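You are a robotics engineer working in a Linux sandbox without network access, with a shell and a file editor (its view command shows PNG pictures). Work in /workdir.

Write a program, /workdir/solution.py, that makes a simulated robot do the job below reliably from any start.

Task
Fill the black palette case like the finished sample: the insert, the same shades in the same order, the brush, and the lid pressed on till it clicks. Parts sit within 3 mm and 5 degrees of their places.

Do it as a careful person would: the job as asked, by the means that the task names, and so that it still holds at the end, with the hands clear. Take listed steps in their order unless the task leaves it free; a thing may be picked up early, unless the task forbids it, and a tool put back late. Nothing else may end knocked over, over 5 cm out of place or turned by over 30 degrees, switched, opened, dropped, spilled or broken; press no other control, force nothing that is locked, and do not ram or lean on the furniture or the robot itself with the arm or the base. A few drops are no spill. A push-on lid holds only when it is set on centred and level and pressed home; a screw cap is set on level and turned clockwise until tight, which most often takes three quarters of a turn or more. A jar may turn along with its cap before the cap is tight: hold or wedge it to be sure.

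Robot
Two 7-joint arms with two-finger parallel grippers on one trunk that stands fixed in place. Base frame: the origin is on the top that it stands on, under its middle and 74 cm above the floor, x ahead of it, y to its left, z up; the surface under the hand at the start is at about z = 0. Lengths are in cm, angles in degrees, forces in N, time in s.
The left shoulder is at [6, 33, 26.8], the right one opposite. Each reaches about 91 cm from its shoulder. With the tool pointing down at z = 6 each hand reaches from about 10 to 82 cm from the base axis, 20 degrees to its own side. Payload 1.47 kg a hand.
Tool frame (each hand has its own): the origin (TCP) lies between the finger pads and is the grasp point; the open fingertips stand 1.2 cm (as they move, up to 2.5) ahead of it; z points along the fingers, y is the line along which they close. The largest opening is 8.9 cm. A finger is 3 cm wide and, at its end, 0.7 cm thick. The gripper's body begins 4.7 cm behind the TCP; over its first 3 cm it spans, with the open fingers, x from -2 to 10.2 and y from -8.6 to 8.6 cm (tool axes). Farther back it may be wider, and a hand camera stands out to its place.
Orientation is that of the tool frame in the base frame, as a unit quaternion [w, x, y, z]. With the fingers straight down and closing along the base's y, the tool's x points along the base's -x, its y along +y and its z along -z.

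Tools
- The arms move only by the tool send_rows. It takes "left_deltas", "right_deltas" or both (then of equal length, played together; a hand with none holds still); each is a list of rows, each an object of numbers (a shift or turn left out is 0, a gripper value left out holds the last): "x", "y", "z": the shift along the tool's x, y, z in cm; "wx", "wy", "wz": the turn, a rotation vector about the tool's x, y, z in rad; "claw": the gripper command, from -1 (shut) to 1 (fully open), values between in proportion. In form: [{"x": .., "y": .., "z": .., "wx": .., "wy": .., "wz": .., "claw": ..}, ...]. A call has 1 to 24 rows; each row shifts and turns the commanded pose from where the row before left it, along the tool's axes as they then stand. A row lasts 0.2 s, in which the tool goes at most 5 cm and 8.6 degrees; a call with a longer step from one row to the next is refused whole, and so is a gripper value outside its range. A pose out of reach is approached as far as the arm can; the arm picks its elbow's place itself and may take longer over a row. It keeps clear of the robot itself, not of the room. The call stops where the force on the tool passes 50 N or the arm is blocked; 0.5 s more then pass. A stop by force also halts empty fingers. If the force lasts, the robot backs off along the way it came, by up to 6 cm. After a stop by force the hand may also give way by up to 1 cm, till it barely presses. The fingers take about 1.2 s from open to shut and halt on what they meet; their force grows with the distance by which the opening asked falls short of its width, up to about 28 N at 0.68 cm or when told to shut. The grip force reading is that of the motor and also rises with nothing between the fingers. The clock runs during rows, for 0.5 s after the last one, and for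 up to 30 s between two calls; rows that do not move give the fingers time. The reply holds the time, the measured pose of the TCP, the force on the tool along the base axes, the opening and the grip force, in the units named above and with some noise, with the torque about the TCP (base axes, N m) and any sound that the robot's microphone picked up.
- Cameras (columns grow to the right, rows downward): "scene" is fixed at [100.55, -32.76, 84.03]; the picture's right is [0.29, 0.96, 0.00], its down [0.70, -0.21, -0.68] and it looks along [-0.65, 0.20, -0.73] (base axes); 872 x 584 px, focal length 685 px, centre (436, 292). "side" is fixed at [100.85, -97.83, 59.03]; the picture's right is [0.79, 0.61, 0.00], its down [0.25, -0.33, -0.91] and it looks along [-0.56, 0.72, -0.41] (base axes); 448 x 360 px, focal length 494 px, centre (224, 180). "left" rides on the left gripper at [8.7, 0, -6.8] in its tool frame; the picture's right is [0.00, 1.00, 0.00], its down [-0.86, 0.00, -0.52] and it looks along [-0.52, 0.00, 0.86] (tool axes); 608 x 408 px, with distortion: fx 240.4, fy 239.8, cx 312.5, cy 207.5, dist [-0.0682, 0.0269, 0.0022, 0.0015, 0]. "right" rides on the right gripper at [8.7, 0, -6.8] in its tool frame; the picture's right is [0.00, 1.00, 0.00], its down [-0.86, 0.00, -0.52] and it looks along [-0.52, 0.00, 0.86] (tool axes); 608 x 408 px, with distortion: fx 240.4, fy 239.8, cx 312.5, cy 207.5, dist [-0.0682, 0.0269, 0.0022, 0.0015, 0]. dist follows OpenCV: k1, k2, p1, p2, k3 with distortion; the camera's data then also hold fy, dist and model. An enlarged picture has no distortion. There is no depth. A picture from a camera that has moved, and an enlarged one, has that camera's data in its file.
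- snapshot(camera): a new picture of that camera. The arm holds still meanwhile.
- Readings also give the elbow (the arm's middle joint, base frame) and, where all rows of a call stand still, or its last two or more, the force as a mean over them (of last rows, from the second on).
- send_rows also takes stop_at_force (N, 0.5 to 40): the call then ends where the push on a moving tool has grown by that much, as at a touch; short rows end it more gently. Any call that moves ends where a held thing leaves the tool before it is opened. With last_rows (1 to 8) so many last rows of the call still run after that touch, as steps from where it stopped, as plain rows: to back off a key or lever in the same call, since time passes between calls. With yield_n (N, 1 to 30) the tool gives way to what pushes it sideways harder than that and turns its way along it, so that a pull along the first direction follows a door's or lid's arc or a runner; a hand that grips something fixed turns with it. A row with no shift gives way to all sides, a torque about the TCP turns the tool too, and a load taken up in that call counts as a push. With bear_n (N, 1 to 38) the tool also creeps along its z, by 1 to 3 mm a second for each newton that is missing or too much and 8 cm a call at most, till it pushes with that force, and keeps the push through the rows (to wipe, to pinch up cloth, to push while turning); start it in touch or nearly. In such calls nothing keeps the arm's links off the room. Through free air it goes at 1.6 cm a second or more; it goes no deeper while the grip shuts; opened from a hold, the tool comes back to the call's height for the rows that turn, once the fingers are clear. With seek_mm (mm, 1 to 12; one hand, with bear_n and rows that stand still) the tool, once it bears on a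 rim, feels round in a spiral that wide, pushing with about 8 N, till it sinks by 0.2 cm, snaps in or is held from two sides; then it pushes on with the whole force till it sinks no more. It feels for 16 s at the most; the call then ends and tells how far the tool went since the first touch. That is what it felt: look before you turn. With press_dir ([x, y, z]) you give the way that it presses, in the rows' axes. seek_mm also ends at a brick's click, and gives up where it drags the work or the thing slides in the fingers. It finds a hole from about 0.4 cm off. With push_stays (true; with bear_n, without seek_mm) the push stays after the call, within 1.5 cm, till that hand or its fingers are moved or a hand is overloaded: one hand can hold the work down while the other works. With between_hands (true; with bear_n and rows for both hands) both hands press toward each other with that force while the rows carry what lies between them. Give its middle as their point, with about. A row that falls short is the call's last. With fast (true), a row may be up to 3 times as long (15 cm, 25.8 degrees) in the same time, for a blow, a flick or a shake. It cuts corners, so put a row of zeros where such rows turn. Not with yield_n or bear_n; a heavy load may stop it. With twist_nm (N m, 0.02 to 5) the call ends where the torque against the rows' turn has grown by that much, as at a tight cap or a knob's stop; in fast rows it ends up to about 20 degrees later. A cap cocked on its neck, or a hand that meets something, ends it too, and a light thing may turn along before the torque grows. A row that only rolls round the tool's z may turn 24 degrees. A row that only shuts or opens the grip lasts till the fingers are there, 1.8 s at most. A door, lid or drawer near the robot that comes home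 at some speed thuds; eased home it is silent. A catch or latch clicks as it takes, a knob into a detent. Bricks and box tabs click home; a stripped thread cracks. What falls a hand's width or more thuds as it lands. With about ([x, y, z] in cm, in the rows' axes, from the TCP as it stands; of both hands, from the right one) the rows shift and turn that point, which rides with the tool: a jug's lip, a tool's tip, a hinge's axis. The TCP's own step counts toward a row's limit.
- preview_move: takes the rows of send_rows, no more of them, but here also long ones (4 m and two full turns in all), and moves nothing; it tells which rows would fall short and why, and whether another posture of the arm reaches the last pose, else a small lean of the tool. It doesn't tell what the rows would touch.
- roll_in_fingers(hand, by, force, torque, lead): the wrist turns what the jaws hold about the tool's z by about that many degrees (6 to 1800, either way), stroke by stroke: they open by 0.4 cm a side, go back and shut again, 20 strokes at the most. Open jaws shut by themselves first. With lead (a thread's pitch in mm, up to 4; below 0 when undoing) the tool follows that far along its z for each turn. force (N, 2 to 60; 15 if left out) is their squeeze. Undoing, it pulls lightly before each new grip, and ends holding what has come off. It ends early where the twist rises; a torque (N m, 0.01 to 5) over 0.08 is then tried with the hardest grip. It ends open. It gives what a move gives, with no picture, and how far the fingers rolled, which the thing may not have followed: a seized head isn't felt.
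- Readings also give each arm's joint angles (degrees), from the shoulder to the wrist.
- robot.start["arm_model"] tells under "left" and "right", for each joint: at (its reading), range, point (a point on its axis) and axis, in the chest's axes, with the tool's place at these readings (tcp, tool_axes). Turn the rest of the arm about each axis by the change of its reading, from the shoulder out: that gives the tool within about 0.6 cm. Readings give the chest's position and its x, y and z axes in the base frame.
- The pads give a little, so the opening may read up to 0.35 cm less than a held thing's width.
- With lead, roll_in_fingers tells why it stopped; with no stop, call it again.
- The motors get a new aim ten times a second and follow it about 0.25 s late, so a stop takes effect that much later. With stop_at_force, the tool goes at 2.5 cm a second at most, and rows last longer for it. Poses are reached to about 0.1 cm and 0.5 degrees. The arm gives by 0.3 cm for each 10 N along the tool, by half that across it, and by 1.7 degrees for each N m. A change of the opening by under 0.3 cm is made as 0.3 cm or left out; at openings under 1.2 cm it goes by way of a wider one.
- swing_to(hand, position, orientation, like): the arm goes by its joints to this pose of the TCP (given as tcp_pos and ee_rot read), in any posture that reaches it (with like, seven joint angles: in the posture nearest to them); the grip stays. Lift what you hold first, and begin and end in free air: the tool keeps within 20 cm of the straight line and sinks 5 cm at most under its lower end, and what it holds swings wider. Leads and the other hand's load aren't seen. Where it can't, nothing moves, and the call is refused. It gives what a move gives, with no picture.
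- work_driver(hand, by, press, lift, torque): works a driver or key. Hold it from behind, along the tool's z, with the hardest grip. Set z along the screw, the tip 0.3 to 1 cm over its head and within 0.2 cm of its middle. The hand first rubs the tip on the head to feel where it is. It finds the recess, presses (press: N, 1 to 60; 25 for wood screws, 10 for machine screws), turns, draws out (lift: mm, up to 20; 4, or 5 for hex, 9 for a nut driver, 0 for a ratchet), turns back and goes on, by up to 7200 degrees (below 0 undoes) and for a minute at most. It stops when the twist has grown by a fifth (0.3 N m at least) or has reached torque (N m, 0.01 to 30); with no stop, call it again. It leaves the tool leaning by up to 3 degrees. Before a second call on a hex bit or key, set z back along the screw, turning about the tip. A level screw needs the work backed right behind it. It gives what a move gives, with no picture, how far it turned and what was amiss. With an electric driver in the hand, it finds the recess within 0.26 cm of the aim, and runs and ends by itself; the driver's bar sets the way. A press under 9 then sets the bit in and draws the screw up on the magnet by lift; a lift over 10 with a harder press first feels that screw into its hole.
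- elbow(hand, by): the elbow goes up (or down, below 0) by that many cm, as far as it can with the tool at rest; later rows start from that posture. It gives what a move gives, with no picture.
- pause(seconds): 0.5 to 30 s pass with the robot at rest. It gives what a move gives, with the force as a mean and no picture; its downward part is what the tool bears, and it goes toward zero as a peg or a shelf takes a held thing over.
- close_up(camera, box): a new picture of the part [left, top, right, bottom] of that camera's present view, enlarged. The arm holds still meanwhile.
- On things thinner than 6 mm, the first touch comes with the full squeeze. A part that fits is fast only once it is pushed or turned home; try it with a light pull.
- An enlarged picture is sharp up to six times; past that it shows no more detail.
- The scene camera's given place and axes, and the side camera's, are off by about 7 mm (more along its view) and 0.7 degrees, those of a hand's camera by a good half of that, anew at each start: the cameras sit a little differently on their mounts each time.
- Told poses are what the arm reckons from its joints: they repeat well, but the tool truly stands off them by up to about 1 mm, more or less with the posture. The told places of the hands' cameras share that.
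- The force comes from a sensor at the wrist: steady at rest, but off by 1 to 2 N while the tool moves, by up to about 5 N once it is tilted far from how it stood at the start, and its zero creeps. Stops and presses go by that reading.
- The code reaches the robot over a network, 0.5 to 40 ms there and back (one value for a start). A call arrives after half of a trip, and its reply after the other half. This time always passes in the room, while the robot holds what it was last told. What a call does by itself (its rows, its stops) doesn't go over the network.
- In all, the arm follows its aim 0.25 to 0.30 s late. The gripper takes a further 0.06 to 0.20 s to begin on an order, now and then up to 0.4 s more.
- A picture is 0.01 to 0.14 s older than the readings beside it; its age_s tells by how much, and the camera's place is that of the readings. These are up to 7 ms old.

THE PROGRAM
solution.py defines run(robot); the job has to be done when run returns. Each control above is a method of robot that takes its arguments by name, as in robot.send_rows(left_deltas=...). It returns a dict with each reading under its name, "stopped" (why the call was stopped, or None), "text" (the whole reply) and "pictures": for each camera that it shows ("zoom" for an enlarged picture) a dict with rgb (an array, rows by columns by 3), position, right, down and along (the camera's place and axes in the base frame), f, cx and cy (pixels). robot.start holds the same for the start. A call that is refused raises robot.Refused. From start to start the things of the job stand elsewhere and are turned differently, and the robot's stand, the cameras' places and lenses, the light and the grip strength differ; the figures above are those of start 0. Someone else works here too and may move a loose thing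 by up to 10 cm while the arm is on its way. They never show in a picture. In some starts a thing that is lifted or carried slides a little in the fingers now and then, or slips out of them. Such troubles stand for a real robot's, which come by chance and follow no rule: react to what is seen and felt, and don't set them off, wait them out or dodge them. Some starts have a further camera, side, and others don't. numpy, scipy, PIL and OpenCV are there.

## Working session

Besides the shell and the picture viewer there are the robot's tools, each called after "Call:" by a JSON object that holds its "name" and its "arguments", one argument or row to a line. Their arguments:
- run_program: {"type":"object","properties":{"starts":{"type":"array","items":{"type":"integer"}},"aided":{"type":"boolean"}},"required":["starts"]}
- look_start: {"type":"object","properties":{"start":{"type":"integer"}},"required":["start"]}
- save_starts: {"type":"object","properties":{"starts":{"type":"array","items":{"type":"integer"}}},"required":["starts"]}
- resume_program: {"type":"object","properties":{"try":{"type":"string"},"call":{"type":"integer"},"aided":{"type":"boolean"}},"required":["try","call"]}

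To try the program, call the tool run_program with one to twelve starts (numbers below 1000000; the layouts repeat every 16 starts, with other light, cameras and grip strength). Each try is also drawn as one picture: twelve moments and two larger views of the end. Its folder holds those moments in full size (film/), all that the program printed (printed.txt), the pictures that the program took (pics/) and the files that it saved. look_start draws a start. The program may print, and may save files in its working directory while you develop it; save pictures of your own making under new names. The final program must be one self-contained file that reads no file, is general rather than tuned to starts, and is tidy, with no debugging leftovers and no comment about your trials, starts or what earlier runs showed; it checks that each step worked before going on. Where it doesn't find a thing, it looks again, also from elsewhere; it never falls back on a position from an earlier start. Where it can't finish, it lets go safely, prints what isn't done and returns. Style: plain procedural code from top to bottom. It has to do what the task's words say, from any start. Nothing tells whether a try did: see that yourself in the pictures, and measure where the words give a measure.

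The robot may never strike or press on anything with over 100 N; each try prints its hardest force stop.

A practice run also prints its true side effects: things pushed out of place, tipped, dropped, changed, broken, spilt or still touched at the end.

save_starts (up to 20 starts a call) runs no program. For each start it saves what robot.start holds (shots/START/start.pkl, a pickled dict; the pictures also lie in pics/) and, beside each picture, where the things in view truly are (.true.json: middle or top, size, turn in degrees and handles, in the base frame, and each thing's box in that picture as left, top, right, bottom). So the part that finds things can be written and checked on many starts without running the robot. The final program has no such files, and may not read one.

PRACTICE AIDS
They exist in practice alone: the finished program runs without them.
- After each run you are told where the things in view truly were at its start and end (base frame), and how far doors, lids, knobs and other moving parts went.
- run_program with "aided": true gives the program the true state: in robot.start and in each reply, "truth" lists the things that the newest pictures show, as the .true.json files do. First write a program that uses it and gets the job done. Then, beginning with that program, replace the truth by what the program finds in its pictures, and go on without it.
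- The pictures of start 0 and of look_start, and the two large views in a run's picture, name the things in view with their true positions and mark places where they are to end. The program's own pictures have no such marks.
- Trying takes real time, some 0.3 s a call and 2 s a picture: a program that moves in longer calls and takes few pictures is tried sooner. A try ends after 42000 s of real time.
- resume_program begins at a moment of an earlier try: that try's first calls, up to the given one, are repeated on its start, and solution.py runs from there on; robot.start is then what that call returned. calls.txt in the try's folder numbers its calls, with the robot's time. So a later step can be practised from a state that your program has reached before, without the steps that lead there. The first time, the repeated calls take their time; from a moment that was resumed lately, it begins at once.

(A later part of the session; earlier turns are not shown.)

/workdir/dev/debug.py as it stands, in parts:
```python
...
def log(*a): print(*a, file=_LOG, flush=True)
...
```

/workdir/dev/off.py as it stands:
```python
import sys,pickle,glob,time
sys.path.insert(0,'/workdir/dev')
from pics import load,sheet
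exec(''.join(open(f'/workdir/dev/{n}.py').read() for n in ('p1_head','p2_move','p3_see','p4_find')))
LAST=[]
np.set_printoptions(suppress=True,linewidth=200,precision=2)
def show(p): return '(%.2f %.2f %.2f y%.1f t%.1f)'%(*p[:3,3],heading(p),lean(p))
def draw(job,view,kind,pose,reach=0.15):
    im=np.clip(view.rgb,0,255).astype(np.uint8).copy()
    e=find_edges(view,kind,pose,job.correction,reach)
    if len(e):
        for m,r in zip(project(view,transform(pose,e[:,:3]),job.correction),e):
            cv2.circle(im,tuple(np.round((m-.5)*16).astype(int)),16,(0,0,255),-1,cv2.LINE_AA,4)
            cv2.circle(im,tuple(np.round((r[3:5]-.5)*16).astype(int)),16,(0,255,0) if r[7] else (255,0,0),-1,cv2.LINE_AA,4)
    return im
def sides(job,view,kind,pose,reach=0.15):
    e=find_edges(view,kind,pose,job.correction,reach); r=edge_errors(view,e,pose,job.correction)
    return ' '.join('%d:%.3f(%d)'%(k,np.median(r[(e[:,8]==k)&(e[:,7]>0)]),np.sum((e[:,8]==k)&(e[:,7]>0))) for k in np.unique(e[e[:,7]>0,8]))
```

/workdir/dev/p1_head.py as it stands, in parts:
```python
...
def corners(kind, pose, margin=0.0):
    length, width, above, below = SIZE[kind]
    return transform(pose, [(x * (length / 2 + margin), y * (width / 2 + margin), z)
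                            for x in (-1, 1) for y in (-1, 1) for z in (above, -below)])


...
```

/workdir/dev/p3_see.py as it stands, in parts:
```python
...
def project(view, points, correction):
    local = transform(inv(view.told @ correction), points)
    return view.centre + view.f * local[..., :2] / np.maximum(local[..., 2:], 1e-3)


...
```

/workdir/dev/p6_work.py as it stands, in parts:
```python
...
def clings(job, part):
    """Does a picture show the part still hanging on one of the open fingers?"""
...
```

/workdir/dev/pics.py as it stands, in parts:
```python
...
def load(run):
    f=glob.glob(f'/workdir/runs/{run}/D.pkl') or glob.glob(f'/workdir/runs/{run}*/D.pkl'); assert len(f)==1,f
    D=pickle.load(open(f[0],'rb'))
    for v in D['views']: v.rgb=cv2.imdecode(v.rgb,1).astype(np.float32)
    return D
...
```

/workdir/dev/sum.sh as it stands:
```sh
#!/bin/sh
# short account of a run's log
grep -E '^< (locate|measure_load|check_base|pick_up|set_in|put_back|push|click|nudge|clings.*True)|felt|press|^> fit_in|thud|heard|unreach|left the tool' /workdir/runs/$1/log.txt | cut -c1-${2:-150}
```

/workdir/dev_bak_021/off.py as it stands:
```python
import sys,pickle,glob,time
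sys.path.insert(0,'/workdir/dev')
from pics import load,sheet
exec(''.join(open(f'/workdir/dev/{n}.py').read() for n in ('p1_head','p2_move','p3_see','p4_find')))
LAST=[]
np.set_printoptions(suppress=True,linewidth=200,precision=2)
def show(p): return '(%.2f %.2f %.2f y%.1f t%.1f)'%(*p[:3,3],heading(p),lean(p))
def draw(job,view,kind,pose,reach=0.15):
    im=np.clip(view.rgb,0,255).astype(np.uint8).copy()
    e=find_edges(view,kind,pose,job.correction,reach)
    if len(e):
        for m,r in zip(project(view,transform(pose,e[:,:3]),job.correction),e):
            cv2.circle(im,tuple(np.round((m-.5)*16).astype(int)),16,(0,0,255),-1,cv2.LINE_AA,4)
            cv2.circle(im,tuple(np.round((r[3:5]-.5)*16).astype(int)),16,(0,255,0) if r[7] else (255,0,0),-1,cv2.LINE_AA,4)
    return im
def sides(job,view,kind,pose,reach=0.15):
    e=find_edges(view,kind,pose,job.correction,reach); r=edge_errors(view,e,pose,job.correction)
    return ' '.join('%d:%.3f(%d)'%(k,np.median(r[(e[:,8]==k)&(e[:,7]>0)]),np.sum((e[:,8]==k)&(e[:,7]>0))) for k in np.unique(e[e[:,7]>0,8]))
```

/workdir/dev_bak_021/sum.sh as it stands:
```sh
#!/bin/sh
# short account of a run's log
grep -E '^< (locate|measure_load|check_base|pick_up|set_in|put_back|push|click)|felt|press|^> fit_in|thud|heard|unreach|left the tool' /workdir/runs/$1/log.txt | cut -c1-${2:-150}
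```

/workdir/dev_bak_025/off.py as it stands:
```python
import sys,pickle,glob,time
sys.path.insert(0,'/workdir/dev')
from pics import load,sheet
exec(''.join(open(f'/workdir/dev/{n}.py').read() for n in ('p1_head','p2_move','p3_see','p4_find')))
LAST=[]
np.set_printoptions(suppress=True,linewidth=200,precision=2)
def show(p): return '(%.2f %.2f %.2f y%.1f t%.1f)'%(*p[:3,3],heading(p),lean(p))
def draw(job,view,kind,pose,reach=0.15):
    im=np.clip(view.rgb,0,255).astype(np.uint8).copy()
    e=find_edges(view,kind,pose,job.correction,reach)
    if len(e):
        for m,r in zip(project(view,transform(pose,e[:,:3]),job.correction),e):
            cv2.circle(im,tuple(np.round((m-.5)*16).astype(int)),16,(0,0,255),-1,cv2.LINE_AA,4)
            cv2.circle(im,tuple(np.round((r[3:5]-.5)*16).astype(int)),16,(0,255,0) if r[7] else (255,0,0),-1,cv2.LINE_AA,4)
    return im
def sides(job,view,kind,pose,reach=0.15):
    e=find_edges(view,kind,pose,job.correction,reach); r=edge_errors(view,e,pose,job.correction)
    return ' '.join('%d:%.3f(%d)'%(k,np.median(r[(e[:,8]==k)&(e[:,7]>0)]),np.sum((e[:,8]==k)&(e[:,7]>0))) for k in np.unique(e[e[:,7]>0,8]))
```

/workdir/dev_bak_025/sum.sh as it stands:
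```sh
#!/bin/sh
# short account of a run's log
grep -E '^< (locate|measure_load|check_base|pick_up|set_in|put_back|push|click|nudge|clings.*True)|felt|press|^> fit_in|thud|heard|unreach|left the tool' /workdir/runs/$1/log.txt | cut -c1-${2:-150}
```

View /tmp/a.png

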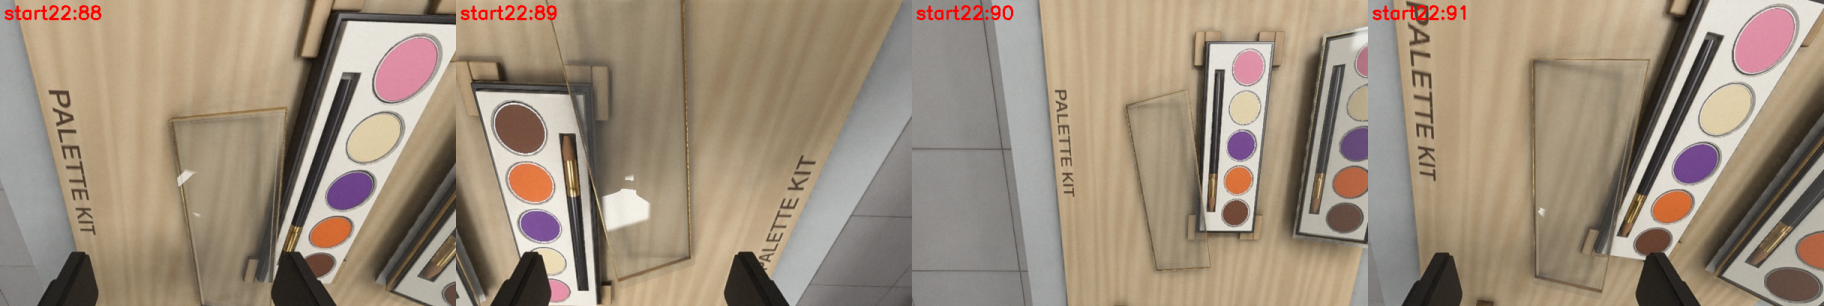

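Call:
{"name": "run_program", "arguments": {
  "starts": [33,34,35,37,38,23,41,43,44,45,46,47]
}}

```text
start 33: the program ran to its end; ended at 716 s after 708 calls; force stops 0; side effects: none; picture: runs/029_start33/film.png
truly, at the start (base frame, cm): palette insert middle [28.5, -2.6, 1.5], turned 135.0 degrees; pink eyeshadow middle [56.1, -40.8, 2.3], turned 135.0 degrees; cream eyeshadow middle [48.0, -32.6, 2.3], turned 135.0 degrees; purple eyeshadow middle [66.0, -30.9, 2.3], turned 135.0 degrees; orange eyeshadow middle [57.9, -22.7, 2.3], turned 135.0 degrees; brown eyeshadow middle [57.0, -31.8, 2.3], turned 135.0 degrees; eye brush middle [34.2, 3.1, 2.1], turned 135.0 degrees; palette lid middle [23.8, -17.5, 1.4], turned 46.0 degrees; blue eyeshadow middle [52.1, -36.7, 2.3], turned 135.0 degrees; finished sample middle [33.7, -27.1, 3.9], turned 135.0 degrees; green eyeshadow middle [52.9, -27.7, 2.3], turned 135.0 degrees; palette case middle [41.2, -19.6, 1.5], turned 135.0 degrees; palette kit board middle [41.9, -18.9, 1.1], turned 135.0 degrees
truly, at the end (base frame, cm): palette insert middle [41.2, -19.6, 1.9], turned 135.0 degrees; pink eyeshadow middle [45.0, -24.5, 2.2], turned 135.0 degrees; cream eyeshadow middle [42.8, -22.3, 2.2], turned 135.0 degrees; purple eyeshadow middle [40.6, -20.1, 2.2], turned 136.0 degrees; orange eyeshadow middle [38.4, -17.9, 2.2], turned 136.0 degrees; brown eyeshadow middle [36.3, -15.7, 2.2], turned 136.0 degrees; eye brush middle [42.3, -18.3, 2.3], turned 135.0 degrees; palette lid middle [41.2, -19.6, 2.5], turned -45.0 degrees; palette case middle [41.2, -19.6, 1.5], turned 135.0 degrees; finished sample middle [33.7, -27.1, 3.9], turned 135.0 degrees; palette kit board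 middle [41.9, -18.8, 1.1], turned 135.0 degrees; green eyeshadow middle [52.9, -27.7, 2.3], turned 135.0 degrees; blue eyeshadow middle [52.1, -36.7, 2.3], turned 135.0 degrees
Done: the case is filled like the sample and its lid has clicked shut.

start 34: the program ran to its end; ended at 713 s after 704 calls; force stops 0; side effects: none; picture: runs/029_start34/film.png
truly, at the start (base frame, cm): palette insert middle [25.0, 0.9, 1.5], turned 135.0 degrees; pink eyeshadow middle [52.6, -37.2, 2.3], turned 135.0 degrees; cream eyeshadow middle [44.4, -29.1, 2.3], turned 135.0 degrees; purple eyeshadow middle [62.4, -27.3, 2.3], turned 135.0 degrees; orange eyeshadow middle [54.3, -19.2, 2.3], turned 135.0 degrees; brown eyeshadow middle [53.5, -28.3, 2.3], turned 135.0 degrees; eye brush middle [30.6, 6.6, 2.1], turned 135.0 degrees; palette lid middle [15.7, -6.5, 1.4], turned -42.0 degrees; blue eyeshadow middle [48.5, -33.2, 2.3], turned 135.0 degrees; green eyeshadow middle [49.4, -24.2, 2.3], turned 135.0 degrees; finished sample middle [30.1, -23.6, 3.9], turned 135.0 degrees; palette case middle [37.7, -16.0, 1.5], turned 135.0 degrees; palette kit board middle [38.4, -15.3, 1.1], turned 135.0 degrees
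truly, at the end (base frame, cm): palette insert middle [37.7, -15.9, 1.8], turned 135.0 degrees; pink eyeshadow middle [41.5, -20.8, 2.2], turned 134.0 degrees; cream eyeshadow middle [39.3, -18.7, 2.2], turned 134.0 degrees; purple eyeshadow middle [37.1, -16.5, 2.2], turned 133.0 degrees; orange eyeshadow middle [34.9, -14.3, 2.2], turned 143.0 degrees; brown eyeshadow middle [32.7, -12.1, 2.2], turned -55.0 degrees; eye brush middle [38.8, -14.7, 2.3], turned 135.0 degrees; palette lid middle [37.6, -16.0, 2.5], turned 135.0 degrees; palette case middle [37.6, -16.0, 1.5], turned 135.0 degrees; finished sample middle [30.2, -23.6, 3.9], turned 135.0 degrees; palette kit board middle [38.4, -15.3, 1.1], turned 135.0 degrees; green eyeshadow middle [49.4, -24.1, 2.3], turned 135.0 degrees; blue eyeshadow middle [48.5, -33.2, 2.3], turned 135.0 degrees
Done: the case is filled like the sample and its lid has clicked shut.

start 35: the program ran to its end; ended at 739 s after 706 calls; force stops 0; side effects: none; picture: runs/029_start35/film.png
truly, at the start (base frame, cm): palette insert middle [25.0, 0.9, 1.5], turned 135.0 degrees; pink eyeshadow middle [52.6, -37.2, 2.3], turned 135.0 degrees; cream eyeshadow middle [44.4, -29.1, 2.3], turned 135.0 degrees; purple eyeshadow middle [62.4, -27.3, 2.3], turned 135.0 degrees; orange eyeshadow middle [54.3, -19.2, 2.3], turned 135.0 degrees; brown eyeshadow middle [53.5, -28.3, 2.3], turned 135.0 degrees; eye brush middle [30.6, 6.6, 2.1], turned 135.0 degrees; palette lid middle [15.6, -9.6, 1.4], turned 65.0 degrees; blue eyeshadow middle [48.5, -33.2, 2.3], turned 135.0 degrees; finished sample middle [30.1, -23.6, 3.9], turned 135.0 degrees; green eyeshadow middle [49.4, -24.2, 2.3], turned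 135.0 degrees; palette case middle [37.7, -16.0, 1.5], turned 135.0 degrees; palette kit board middle [38.4, -15.3, 1.1], turned 135.0 degrees
truly, at the end (base frame, cm): palette insert middle [37.6, -16.0, 1.9], turned 135.0 degrees; pink eyeshadow middle [41.5, -20.9, 2.2], turned 135.0 degrees; cream eyeshadow middle [39.2, -18.7, 2.2], turned 135.0 degrees; purple eyeshadow middle [37.0, -16.6, 2.2], turned 136.0 degrees; orange eyeshadow middle [34.9, -14.3, 2.2], turned 135.0 degrees; brown eyeshadow middle [32.7, -12.2, 2.2], turned -45.0 degrees; eye brush middle [38.7, -14.7, 2.3], turned 135.0 degrees; palette lid middle [37.6, -16.0, 2.5], turned -45.0 degrees; palette case middle [37.6, -16.0, 1.5], turned 135.0 degrees; finished sample middle [30.2, -23.6, 3.9], turned 135.0 degrees; palette kit board middle [38.4, -15.3, 1.1], turned 135.0 degrees; green eyeshadow middle [49.4, -24.1, 2.3], turned 135.0 degrees; blue eyeshadow middle [48.5, -33.2, 2.3], turned 135.0 degrees
Done: the case is filled like the sample and its lid has clicked shut.

start 37: the program ran to its end; ended at 728 s after 704 calls; force stops 0; side effects: none; picture: runs/029_start37/film.png
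truly, at the start (base frame, cm): palette insert middle [20.9, 4.3, 1.5], turned -75.0 degrees; pink eyeshadow middle [52.6, -37.2, 2.3], turned 135.0 degrees; cream eyeshadow middle [44.4, -29.1, 2.3], turned 135.0 degrees; purple eyeshadow middle [62.4, -27.3, 2.3], turned 135.0 degrees; orange eyeshadow middle [54.3, -19.2, 2.3], turned 135.0 degrees; brown eyeshadow middle [53.5, -28.3, 2.3], turned 135.0 degrees; eye brush middle [30.6, 6.6, 2.1], turned 135.0 degrees; palette lid middle [10.4, -8.6, 1.4], turned -127.0 degrees; finished sample middle [30.1, -23.6, 3.9], turned 135.0 degrees; palette kit board middle [38.4, -15.3, 1.1], turned 135.0 degrees; palette case middle [37.7, -16.0, 1.5], turned 135.0 degrees; blue eyeshadow middle [48.5, -33.2, 2.3], turned 135.0 degrees; green eyeshadow middle [49.4, -24.2, 2.3], turned 135.0 degrees
truly, at the end (base frame, cm): palette insert middle [37.8, -16.1, 1.8], turned 135.0 degrees; pink eyeshadow middle [41.6, -21.1, 2.2], turned 134.0 degrees; cream eyeshadow middle [39.4, -18.9, 2.2], turned 133.0 degrees; purple eyeshadow middle [37.3, -16.7, 2.2], turned 137.0 degrees; orange eyeshadow middle [35.1, -14.5, 2.2], turned 134.0 degrees; brown eyeshadow middle [32.9, -12.3, 2.2], turned -49.0 degrees; eye brush middle [38.9, -14.9, 2.3], turned 135.0 degrees; palette lid middle [37.7, -16.1, 2.5], turned 135.0 degrees; palette case middle [37.7, -16.1, 1.5], turned 135.0 degrees; finished sample middle [30.2, -23.6, 3.9], turned 135.0 degrees; palette kit board middle [38.4, -15.3, 1.1], turned 135.0 degrees; green eyeshadow middle [49.4, -24.2, 2.3], turned 135.0 degrees; blue eyeshadow middle [48.5, -33.2, 2.3], turned 135.0 degrees
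Done: the case is filled like the sample and its lid has clicked shut.

start 38: the program ran to its end; ended at 742 s after 712 calls; force stops 0; side effects: none; picture: runs/029_start38/film.png
truly, at the start (base frame, cm): palette insert middle [23.5, 1.3, 1.5], turned 131.0 degrees; pink eyeshadow middle [52.6, -37.2, 2.3], turned 135.0 degrees; cream eyeshadow middle [44.4, -29.1, 2.3], turned 135.0 degrees; purple eyeshadow middle [62.4, -27.3, 2.3], turned 135.0 degrees; orange eyeshadow middle [54.3, -19.2, 2.3], turned 135.0 degrees; brown eyeshadow middle [53.5, -28.3, 2.3], turned 135.0 degrees; eye brush middle [30.6, 6.6, 2.1], turned 135.0 degrees; palette lid middle [9.6, -10.1, 1.4], turned 57.0 degrees; blue eyeshadow middle [48.5, -33.2, 2.3], turned 135.0 degrees; finished sample middle [30.1, -23.6, 3.9], turned 135.0 degrees; green eyeshadow middle [49.4, -24.2, 2.3], turned 135.0 degrees; palette case middle [37.7, -16.0, 1.5], turned 135.0 degrees; palette kit board middle [38.4, -15.3, 1.1], turned 135.0 degrees
truly, at the end (base frame, cm): palette insert middle [37.7, -15.9, 1.9], turned 135.0 degrees; pink eyeshadow middle [41.5, -20.8, 2.2], turned 135.0 degrees; cream eyeshadow middle [39.3, -18.6, 2.2], turned 135.0 degrees; purple eyeshadow middle [37.2, -16.5, 2.2], turned 135.0 degrees; orange eyeshadow middle [35.0, -14.3, 2.2], turned 134.0 degrees; brown eyeshadow middle [32.8, -12.1, 2.2], turned -45.0 degrees; eye brush middle [38.7, -14.6, 2.3], turned 135.0 degrees; palette lid middle [37.7, -15.9, 2.5], turned -45.0 degrees; palette case middle [37.7, -15.9, 1.5], turned 135.0 degrees; finished sample middle [30.2, -23.6, 3.9], turned 135.0 degrees; palette kit board middle [38.4, -15.3, 1.1], turned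 135.0 degrees; green eyeshadow middle [49.4, -24.1, 2.3], turned 135.0 degrees; blue eyeshadow middle [48.5, -33.2, 2.3], turned 135.0 degrees
Done: the case is filled like the sample and its lid has clicked shut.

start 23: the program ran to its end; ended at 731 s after 705 calls; force stops 0; side effects: none; picture: runs/029_start23/film.png
truly, at the start (base frame, cm): palette insert middle [24.0, 5.5, 1.5], turned -41.0 degrees; pink eyeshadow middle [52.6, -37.2, 2.3], turned 135.0 degrees; cream eyeshadow middle [44.4, -29.1, 2.3], turned 135.0 degrees; purple eyeshadow middle [62.4, -27.3, 2.3], turned 135.0 degrees; orange eyeshadow middle [54.3, -19.2, 2.3], turned 135.0 degrees; brown eyeshadow middle [53.5, -28.3, 2.3], turned 135.0 degrees; eye brush middle [30.6, 6.6, 2.1], turned 135.0 degrees; palette lid middle [18.2, -5.8, 1.4], turned 135.0 degrees; blue eyeshadow middle [48.5, -33.2, 2.3], turned 135.0 degrees; green eyeshadow middle [49.4, -24.2, 2.3], turned 135.0 degrees; finished sample middle [30.1, -23.6, 3.9], turned 135.0 degrees; palette case middle [37.7, -16.0, 1.5], turned 135.0 degrees; palette kit board middle [38.4, -15.3, 1.1], turned 135.0 degrees
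truly, at the end (base frame, cm): palette insert middle [37.7, -16.1, 1.9], turned 135.0 degrees; pink eyeshadow middle [41.5, -20.9, 2.2], turned 135.0 degrees; cream eyeshadow middle [39.4, -18.8, 2.2], turned 138.0 degrees; purple eyeshadow middle [37.2, -16.6, 2.2], turned 135.0 degrees; orange eyeshadow middle [34.9, -14.5, 2.2], turned 135.0 degrees; brown eyeshadow middle [32.8, -12.2, 2.2], turned -44.0 degrees; eye brush middle [38.8, -14.9, 2.3], turned 135.0 degrees; palette lid middle [37.6, -16.0, 2.5], turned -45.0 degrees; palette case middle [37.6, -16.1, 1.5], turned 135.0 degrees; finished sample middle [30.2, -23.6, 3.9], turned 135.0 degrees; palette kit board middle [38.4, -15.3, 1.1], turned 135.0 degrees; green eyeshadow middle [49.4, -24.2, 2.3], turned 135.0 degrees; blue eyeshadow middle [48.5, -33.2, 2.3], turned 135.0 degrees
Done: the case is filled like the sample and its lid has clicked shut.

start 41: the program ran to its end; ended at 710 s after 702 calls; force stops 0; side effects: none; picture: runs/029_start41/film.png
truly, at the start (base frame, cm): palette insert middle [40.1, -0.6, 1.5], turned -145.0 degrees; pink eyeshadow middle [52.6, -37.2, 2.3], turned 135.0 degrees; cream eyeshadow middle [44.4, -29.1, 2.3], turned 135.0 degrees; purple eyeshadow middle [62.4, -27.3, 2.3], turned 135.0 degrees; orange eyeshadow middle [54.3, -19.2, 2.3], turned 135.0 degrees; brown eyeshadow middle [53.5, -28.3, 2.3], turned 135.0 degrees; eye brush middle [30.6, 6.6, 2.1], turned 135.0 degrees; palette lid middle [17.6, -11.9, 1.4], turned 40.0 degrees; finished sample middle [30.1, -23.6, 3.9], turned 135.0 degrees; green eyeshadow middle [49.4, -24.2, 2.3], turned 135.0 degrees; blue eyeshadow middle [48.5, -33.2, 2.3], turned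 135.0 degrees; palette case middle [37.7, -16.0, 1.5], turned 135.0 degrees; palette kit board middle [38.4, -15.3, 1.1], turned 135.0 degrees
truly, at the end (base frame, cm): palette insert middle [37.7, -16.1, 1.8], turned 135.0 degrees; pink eyeshadow middle [41.6, -21.0, 2.2], turned 135.0 degrees; cream eyeshadow middle [39.4, -18.8, 2.2], turned 142.0 degrees; purple eyeshadow middle [37.2, -16.6, 2.2], turned 135.0 degrees; orange eyeshadow middle [35.0, -14.4, 2.2], turned 145.0 degrees; brown eyeshadow middle [32.8, -12.3, 2.2], turned -45.0 degrees; eye brush middle [38.8, -14.9, 2.3], turned 135.0 degrees; palette lid middle [37.7, -16.1, 2.5], turned -45.0 degrees; palette case middle [37.7, -16.1, 1.5], turned 135.0 degrees; finished sample middle [30.1, -23.6, 3.9], turned 135.0 degrees; palette kit board middle [38.4, -15.3, 1.1], turned 135.0 degrees; green eyeshadow middle [49.4, -24.2, 2.3], turned 135.0 degrees; blue eyeshadow middle [48.5, -33.2, 2.3], turned 135.0 degrees
Done: the case is filled like the sample and its lid has clicked shut.

start 43: the program ran to its end; ended at 725 s after 722 calls; force stops 0; side effects: none; picture: runs/029_start43/film.png
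truly, at the start (base frame, cm): palette insert middle [25.0, 0.9, 1.5], turned 135.0 degrees; pink eyeshadow middle [52.6, -37.2, 2.3], turned 135.0 degrees; cream eyeshadow middle [44.4, -29.1, 2.3], turned 135.0 degrees; purple eyeshadow middle [62.4, -27.3, 2.3], turned 135.0 degrees; orange eyeshadow middle [54.3, -19.2, 2.3], turned 135.0 degrees; brown eyeshadow middle [53.5, -28.3, 2.3], turned 135.0 degrees; eye brush middle [30.6, 6.6, 2.1], turned 135.0 degrees; palette lid middle [18.2, -5.8, 1.4], turned 135.0 degrees; finished sample middle [30.1, -23.6, 3.9], turned 135.0 degrees; blue eyeshadow middle [48.5, -33.2, 2.3], turned 135.0 degrees; green eyeshadow middle [49.4, -24.2, 2.3], turned 135.0 degrees; palette case middle [37.7, -16.0, 1.5], turned 135.0 degrees; palette kit board middle [38.4, -15.3, 1.1], turned 135.0 degrees
truly, at the end (base frame, cm): palette insert middle [37.7, -15.8, 1.9], turned 135.0 degrees; pink eyeshadow middle [41.5, -20.8, 2.2], turned 135.0 degrees; cream eyeshadow middle [39.4, -18.6, 2.2], turned 136.0 degrees; purple eyeshadow middle [37.2, -16.4, 2.2], turned 134.0 degrees; orange eyeshadow middle [35.0, -14.2, 2.2], turned 135.0 degrees; brown eyeshadow middle [32.8, -12.0, 2.2], turned -46.0 degrees; eye brush middle [38.9, -14.8, 2.3], turned 135.0 degrees; palette lid middle [37.7, -15.9, 2.5], turned -45.0 degrees; palette case middle [37.7, -15.9, 1.5], turned 135.0 degrees; finished sample middle [30.2, -23.6, 3.9], turned 135.0 degrees; palette kit board middle [38.4, -15.3, 1.1], turned 135.0 degrees; green eyeshadow middle [49.4, -24.1, 2.3], turned 135.0 degrees; blue eyeshadow middle [48.5, -33.2, 2.3], turned 135.0 degrees
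Done: the case is filled like the sample and its lid has clicked shut.

start 44: the program ran to its end; ended at 721 s after 707 calls; force stops 0; side effects: none; picture: runs/029_start44/film.png
truly, at the start (base frame, cm): palette insert middle [32.0, -6.2, 1.5], turned 135.0 degrees; pink eyeshadow middle [59.6, -44.3, 2.3], turned 135.0 degrees; cream eyeshadow middle [51.5, -36.2, 2.3], turned 135.0 degrees; purple eyeshadow middle [69.5, -34.4, 2.3], turned 135.0 degrees; orange eyeshadow middle [61.4, -26.3, 2.3], turned 135.0 degrees; brown eyeshadow middle [60.5, -35.4, 2.3], turned 135.0 degrees; eye brush middle [37.7, -0.5, 2.1], turned 135.0 degrees; palette lid middle [25.3, -12.9, 1.4], turned 135.0 degrees; blue eyeshadow middle [55.6, -40.3, 2.3], turned 135.0 degrees; finished sample middle [37.2, -30.7, 3.9], turned 135.0 degrees; green eyeshadow middle [56.4, -31.3, 2.3], turned 135.0 degrees; palette case middle [44.8, -23.1, 1.5], turned 135.0 degrees; palette kit board middle [45.5, -22.4, 1.1], turned 135.0 degrees
truly, at the end (base frame, cm): palette insert middle [44.7, -23.1, 1.9], turned 135.0 degrees; pink eyeshadow middle [48.6, -28.1, 2.2], turned 135.0 degrees; cream eyeshadow middle [46.4, -25.8, 2.2], turned 135.0 degrees; purple eyeshadow middle [44.2, -23.7, 2.2], turned 136.0 degrees; orange eyeshadow middle [42.0, -21.5, 2.2], turned 135.0 degrees; brown eyeshadow middle [39.8, -19.3, 2.2], turned 135.0 degrees; eye brush middle [45.9, -22.1, 2.3], turned 135.0 degrees; palette lid middle [44.7, -23.1, 2.5], turned -45.0 degrees; palette case middle [44.7, -23.1, 1.5], turned 135.0 degrees; finished sample middle [37.2, -30.7, 3.9], turned 135.0 degrees; palette kit board middle [45.5, -22.4, 1.1], turned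 135.0 degrees; green eyeshadow middle [56.4, -31.2, 2.3], turned 135.0 degrees; blue eyeshadow middle [55.6, -40.3, 2.3], turned 135.0 degrees
Done: the case is filled like the sample and its lid has clicked shut.

start 45: the program ran to its end; ended at 833 s after 809 calls; force stops 0; side effects: none; picture: runs/029_start45/film.png
truly, at the start (base frame, cm): palette insert middle [25.0, 0.9, 1.5], turned 135.0 degrees; pink eyeshadow middle [52.6, -37.2, 2.3], turned 135.0 degrees; cream eyeshadow middle [44.4, -29.1, 2.3], turned 135.0 degrees; purple eyeshadow middle [62.4, -27.3, 2.3], turned 135.0 degrees; orange eyeshadow middle [54.3, -19.2, 2.3], turned 135.0 degrees; brown eyeshadow middle [53.5, -28.3, 2.3], turned 135.0 degrees; eye brush middle [30.6, 6.6, 2.1], turned 135.0 degrees; palette lid middle [18.2, -5.8, 1.4], turned 135.0 degrees; palette case middle [37.7, -16.0, 1.5], turned 135.0 degrees; palette kit board middle [38.4, -15.3, 1.1], turned 135.0 degrees; finished sample middle [30.1, -23.6, 3.9], turned 135.0 degrees; green eyeshadow middle [49.4, -24.2, 2.3], turned 135.0 degrees
truly, at the end (base frame, cm): palette insert middle [37.7, -15.9, 1.9], turned 135.0 degrees; pink eyeshadow middle [41.5, -20.8, 2.2], turned 135.0 degrees; cream eyeshadow middle [39.4, -18.6, 2.2], turned 135.0 degrees; purple eyeshadow middle [37.1, -16.4, 2.2], turned 144.0 degrees; orange eyeshadow middle [35.0, -14.2, 2.2], turned 152.0 degrees; brown eyeshadow middle [32.8, -12.0, 2.2], turned -39.0 degrees; eye brush middle [38.9, -14.7, 2.3], turned 135.0 degrees; palette lid middle [37.7, -15.9, 2.5], turned -45.0 degrees; palette case middle [37.7, -15.9, 1.5], turned 135.0 degrees; finished sample middle [30.1, -23.6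, 3.9], turned 135.0 degrees; palette kit board middle [38.4, -15.3, 1.1], turned 135.0 degrees; green eyeshadow middle [49.4, -24.2, 2.3], turned 135.0 degrees; blue eyeshadow middle [48.5, -33.2, 2.3], turned 135.0 degrees
Done: the case is filled like the sample and its lid has clicked shut.

start 46: the program ran to its end; ended at 730 s after 705 calls; force stops 0; side effects: none; picture: runs/029_start46/film.png
truly, at the start (base frame, cm): palette insert middle [32.0, -6.1, 1.5], turned 135.0 degrees; pink eyeshadow middle [59.6, -44.3, 2.3], turned 135.0 degrees; cream eyeshadow middle [51.5, -36.2, 2.3], turned 135.0 degrees; purple eyeshadow middle [69.5, -34.4, 2.3], turned 135.0 degrees; orange eyeshadow middle [61.4, -26.3, 2.3], turned 135.0 degrees; brown eyeshadow middle [60.5, -35.3, 2.3], turned 135.0 degrees; eye brush middle [37.7, -0.5, 2.1], turned 135.0 degrees; palette lid middle [25.3, -12.9, 1.4], turned 135.0 degrees; finished sample middle [37.2, -30.7, 3.9], turned 135.0 degrees; palette case middle [44.8, -23.1, 1.5], turned 135.0 degrees; palette kit board middle [45.5, -22.4, 1.1], turned 135.0 degrees; blue eyeshadow middle [55.6, -40.3, 2.3], turned 135.0 degrees; green eyeshadow middle [56.4, -31.2, 2.3], turned 135.0 degrees
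truly, at the end (base frame, cm): palette insert middle [44.8, -23.0, 1.8], turned 135.0 degrees; pink eyeshadow middle [48.6, -27.9, 2.2], turned 134.0 degrees; cream eyeshadow middle [46.4, -25.7, 2.2], turned 135.0 degrees; purple eyeshadow middle [44.2, -23.5, 2.2], turned 135.0 degrees; orange eyeshadow middle [42.0, -21.3, 2.2], turned 135.0 degrees; brown eyeshadow middle [39.8, -19.1, 2.2], turned 135.0 degrees; eye brush middle [45.9, -21.8, 2.3], turned 135.0 degrees; palette lid middle [44.8, -23.0, 2.5], turned -45.0 degrees; palette case middle [44.8, -23.0, 1.5], turned 135.0 degrees; finished sample middle [37.2, -30.7, 3.9], turned 135.0 degrees; palette kit board middle [45.5, -22.4, 1.1], turned 135.0 degrees; green eyeshadow middle [56.5, -31.2, 2.3], turned 135.0 degrees; blue eyeshadow middle [55.6, -40.3, 2.3], turned 135.0 degrees
Done: the case is filled like the sample and its lid has clicked shut.

start 47: the program ran to its end; ended at 722 s after 704 calls; force stops 0; side effects: none; picture: runs/029_start47/film.png
truly, at the start (base frame, cm): palette insert middle [32.0, -6.1, 1.5], turned 135.0 degrees; pink eyeshadow middle [59.6, -44.3, 2.3], turned 135.0 degrees; cream eyeshadow middle [51.5, -36.2, 2.3], turned 135.0 degrees; purple eyeshadow middle [69.5, -34.4, 2.3], turned 135.0 degrees; orange eyeshadow middle [61.4, -26.3, 2.3], turned 135.0 degrees; brown eyeshadow middle [60.5, -35.3, 2.3], turned 135.0 degrees; eye brush middle [37.7, -0.5, 2.1], turned 135.0 degrees; palette lid middle [25.3, -12.9, 1.4], turned 135.0 degrees; blue eyeshadow middle [55.6, -40.3, 2.3], turned 135.0 degrees; green eyeshadow middle [56.4, -31.2, 2.3], turned 135.0 degrees; finished sample middle [37.2, -30.7, 3.9], turned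 135.0 degrees; palette case middle [44.8, -23.1, 1.5], turned 135.0 degrees; palette kit board middle [45.5, -22.4, 1.1], turned 135.0 degrees
truly, at the end (base frame, cm): palette insert middle [44.8, -23.0, 1.9], turned 135.0 degrees; pink eyeshadow middle [48.6, -28.0, 2.2], turned 136.0 degrees; cream eyeshadow middle [46.4, -25.8, 2.2], turned 145.0 degrees; purple eyeshadow middle [44.2, -23.6, 2.2], turned 135.0 degrees; orange eyeshadow middle [42.0, -21.4, 2.2], turned 136.0 degrees; brown eyeshadow middle [39.8, -19.2, 2.2], turned 135.0 degrees; eye brush middle [45.9, -21.9, 2.3], turned 135.0 degrees; palette lid middle [44.7, -23.1, 2.5], turned -45.0 degrees; palette case middle [44.7, -23.1, 1.5], turned 135.0 degrees; finished sample middle [37.2, -30.7, 3.9], turned 135.0 degrees; palette kit board middle [45.5, -22.4, 1.1], turned 135.0 degrees; green eyeshadow middle [56.5, -31.2, 2.3], turned 135.0 degrees; blue eyeshadow middle [55.6, -40.3, 2.3], turned 135.0 degrees
Done: the case is filled like the sample and its lid has clicked shut.
```

```bash
cd /workdir; cat > dev/audit.py <<'E'
import sys,re,glob,numpy as np
for pat in sys.argv[1:]:
  for d in sorted(glob.glob('/workdir/runs/'+pat)):
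    L=open(d+'/log.txt').read().splitlines(); ev=[]; offs=[]; lowq=[]; stack=[]; last=None; Fmax=0; rel=[]; fits=[]
    for i,l in enumerate(L):
        if l.startswith('> '): stack.append(l[2:].strip())
        if l.startswith('< '):
            top=stack.pop()
            if re.match(r'< (measure_load|check_base|pick_up|set_in|push_insert|click|brush_lies|touch_down).* False',l) or re.match(r'< (clings.*True|nudge)',l): ev.append(re.sub(r'\(.*\)','',l[2:]))
            if l.startswith('< locate'):
                if len(fits)>4: ev.append('%s: %d fits'%(top,len(fits)))
                if fits and fits[-1]<0.8: lowq.append('%s %.2f'%(top[7:],fits[-1]))
            if re.match('< (check_base|measure_load)',l) and fits and max(fits)<0.8: lowq.append('%s %.2f'%(top,max(fits)))
            m=re.match(r'< locate shade.*off seat \((\S+) (\S+) (\S+) \S+ t(\S+)\)',l)
            if m: x,y,z,t=map(float,m.groups()); offs.append((np.hypot(x,y),abs(z),t))
        if l.startswith('> ') : fits=[]
        if 'fit#' in l: fits.append(float(l.rsplit('q',1)[1]))
        if 'left the tool' in l: ev.append('SLIP in '+stack[-1])
        if 'unreachable' in l: ev.append('unreach '+stack[-1])
        if ' send ' in l:
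            F=np.array(eval(re.search(r'F (\[.*?\])',l).group(1))); last=(l,F)
            if stack and not stack[-1].startswith(('touch_down','push','click')) and np.linalg.norm(F)>4 and not stack[-1].startswith('set_in insert'): ev.append('F%.0f in %s'%(np.linalg.norm(F),stack[-1]))
        if l.startswith('> let_go') and len(stack)>1 and stack[-2].startswith('set_in'):
            rel.append('%.1f'%last[1][2])
    print(d.split('/')[-1],'| pans max xy %.2f z %.2f t %.1f'%tuple(np.max(offs,axis=0)) if offs else '', '| relF',' '.join(rel),'|',', '.join(lowq),'|','; '.join(ev))
E
python3 dev/audit.py '028_*' '029_*'
```

```text
028_start10 | pans max xy 0.14 z 0.15 t 0.3 | relF 7.2 0.6 0.5 0.6 0.2 0.4 0.7 0.4 |  | 
028_start22 | pans max xy 0.14 z 0.04 t 0.4 | relF 0.2 0.6 0.7 0.6 0.5 0.4 1.0 1.3 |  | locate insert: 5 fits; SLIP in set_in lid; set_in lid False  t642; locate lid: 12 fits
028_start28 | pans max xy 0.07 z 0.08 t 0.2 | relF 4.8 0.3 0.8 0.5 0.8 0.3 0.1 0.7 |  | locate insert: 5 fits
028_start8 | pans max xy 0.18 z 0.12 t 0.3 | relF 0.4 0.0 0.4 0.4 0.1 0.0 -0.1 0.1 | lid 0.71 | 
029_start23 | pans max xy 0.08 z 0.13 t 0.2 | relF 0.6 0.9 1.2 0.7 0.7 0.8 1.0 1.2 |  | locate shade 2: 6 fits; locate lid: 7 fits
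029_start33 | pans max xy 0.06 z 0.05 t 1.1 | relF 7.0 0.2 0.5 0.3 0.3 0.3 0.2 0.3 |  | locate lid: 5 fits
029_start34 | pans max xy 0.11 z 0.09 t 0.5 | relF 0.6 1.2 0.8 1.0 0.9 1.2 1.0 0.5 | lid 0.78 | locate insert: 6 fits
029_start35 | pans max xy 0.16 z 0.12 t 1.2 | relF 0.2 0.3 0.1 0.2 0.0 0.2 0.0 0.1 | shade 1 0.77 | locate lid: 5 fits
029_start37 | pans max xy 0.17 z 0.08 t 0.3 | relF 1.5 0.4 0.0 0.7 0.4 0.6 0.6 0.8 |  | 
029_start38 | pans max xy 0.09 z 0.11 t 0.3 | relF 0.4 1.0 1.3 1.0 1.7 0.9 1.2 1.2 | lid 0.78 | locate insert: 6 fits
029_start41 | pans max xy 0.17 z 0.10 t 0.3 | relF 0.4 0.7 0.7 0.6 0.7 0.7 1.2 1.0 | lid 0.73 | 
029_start43 | pans max xy 0.10 z 0.05 t 0.2 | relF 0.7 0.5 0.2 0.4 0.3 -0.3 0.1 0.2 | lid 0.74 | pick_up insert  False None t157; locate insert: 6 fits
029_start44 | pans max xy 0.09 z 0.08 t 0.4 | relF 0.2 0.2 0.6 0.2 0.2 -0.2 0.2 -0.4 | lid 0.77 | unreach plan; locate insert: 6 fits
029_start45 | pans max xy 0.07 z 0.10 t 0.2 | relF 0.1 0.1 0.9 0.5 0.2 0.9 0.2 0.0 |  | locate insert: 6 fits; SLIP in set_in shade 4; set_in shade 4 False  t433; locate shade 4: 10 fits; SLIP in set_in lid; set_in lid False  t730
029_start46 | pans max xy 0.10 z 0.06 t 1.3 | relF 5.8 0.5 0.4 0.6 0.5 0.6 0.4 1.9 | lid 0.77 | 
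029_start47 | pans max xy 0.10 z 0.07 t 0.2 | relF 0.9 0.5 0.3 0.4 0.2 0.4 0.5 0.5 | lid 0.78 | unreach plan; locate lid: 5 fits
```

```bash
cd /workdir; cat > /tmp/t.py <<'E'
exec(open('/workdir/dev/off.py').read())
ims=[]
for run in ('028_start8','029_start41'):
    D=load(run)
    ns,k,guess,p,q,corr,screens,a,kw=D['fits'][-1]; job=SimpleNamespace(correction=corr)
    for n,s in zip(ns,screens):
        v=D['views'][n]; v.screens=s
        print(run,k,q,show(p),sides(job,v,k,p,0.15))
        im=draw(job,v,k,p,0.15)
        px=project(v,corners(k,p,0.6),corr); x0,y0=np.maximum(px.min(0).astype(int),0); x1,y1=px.max(0).astype(int)
        c=im[y0:y1,x0:x1]; ims.append(cv2.resize(c,None,fx=800/c.shape[0],fy=800/c.shape[0],interpolation=cv2.INTER_CUBIC))
cv2.imwrite('/tmp/a.png',np.hstack(ims)[...,::-1])
E
python3 /tmp/t.py; dev/sum.sh 029_start43 | head -12;  dev/sum.sh 029_start45 | grep -A12 'fit_in shade 4'; dev/sum.sh 029_start45 | grep -A12 'fit_in lid'
```

```text
028_start8 lid 0.7135416666666666 (37.73 -15.89 2.82 y135.6 t0.4) 0:0.008(16) 1:-0.044(18) 2:0.041(27) 3:-0.010(36)
028_start8 lid 0.7135416666666666 (37.73 -15.89 2.82 y135.6 t0.4) 0:-0.004(18) 1:0.024(18) 2:0.022(36) 3:-0.002(36)
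029_start41 lid 0.7326388888888888 (37.62 -16.05 2.74 y135.6 t0.5) 0:-0.001(13) 1:0.018(18) 2:0.014(23) 3:-0.010(36)
029_start41 lid 0.7326388888888888 (37.62 -16.05 2.74 y135.6 t0.5) 0:0.003(18) 1:-0.013(18) 2:0.018(36) 3:0.002(36)
< locate case  (37.73 -16.02 1.91 y135.0 t0.1) t44
< touch_down  True felt 0.06 t57
> fit_in insert
< locate case  (37.74 -16.04 1.98 y134.9 t0.2) t130
< locate insert  (25.04 0.89 1.96 y135.0 t0.4) t142
< pick_up insert  False None t157
< put_back  False  t157
< locate insert  (28.14 2.35 1.99 y132.0 t0.7) t166
< pick_up insert  True (0.00 0.00 1.61 y0.0 t0.7) t180
< measure_load insert True (0.01 0.04 1.61 y0.0 t0.1) t184
< check_base insert True (37.74 -16.04 1.98 y134.9 t0.2) t185
< set_in insert True  t206
> fit_in shade 4
< locate insert  (37.70 -15.88 2.49 y135.1 t0.3) off seat (0.06 -0.06 0.08 y0.2 t0.3) t408
< locate shade 4  (54.33 -19.12 2.59 y0.0 t0.0) t416
< pick_up shade 4  True (0.00 -0.00 2.03 y-0.0 t0.0) t431
  t433 send (34.95 -14.27 6.08 y-44.9 t0.0)  err [-5.3   3.1   0.05] [-0.19 -0.17  0.21] F [0.0, -0.1, 0.1] w 1.79 stopped in row 7 (right hand): the 
< set_in shade 4 False  t433
< put_back  False  t434
< locate insert  (37.70 -15.90 2.47 y135.1 t0.1) off seat (0.05 -0.04 0.06 y0.2 t0.1) t441
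< locate shade 4  (42.61 -11.22 1.25 y-0.0 t0.1) t484
< pick_up shade 4  True (0.00 -0.00 2.04 y-0.0 t0.1) t502
< measure_load shade 4 True (0.02 -0.09 2.03 y-0.0 t0.6) t505
< check_base shade 4 True (37.69 -15.89 2.46 y135.1 t0.0) t506
< set_in shade 4 True  t524
> fit_in lid
< locate insert  (37.64 -15.90 2.43 y135.1 t0.1) off seat (0.09 -0.00 0.02 y0.2 t0.1) t702
< locate lid  (18.28 -5.74 1.44 y134.9 t0.7) t714
< pick_up lid  True (0.00 0.00 1.92 y0.0 t0.7) t729
  t730 send (18.34 -5.75 9.08 y134.8 t0.4)  err [-0.02  0.05 -0.  ] [ 0.24 -0.02  0.15] F [0.2, -0.1, -0.3] w 4.84 stopped in row 5 (right hand): the 
< set_in lid False  t730
< put_back  False  t732
< locate insert  (37.65 -15.91 2.44 y135.1 t0.1) off seat (0.07 0.00 0.03 y0.2 t0.1) t744
< locate lid  (18.24 -5.70 1.44 y135.7 t0.4) t756
< pick_up lid  True (0.00 -0.00 1.94 y0.0 t0.4) t769
< measure_load lid True (-0.05 -0.07 2.25 y-0.0 t0.5) t778
< check_base lid True (37.63 -15.89 2.43 y135.1 t0.1) t781
< set_in lid True  t800
```

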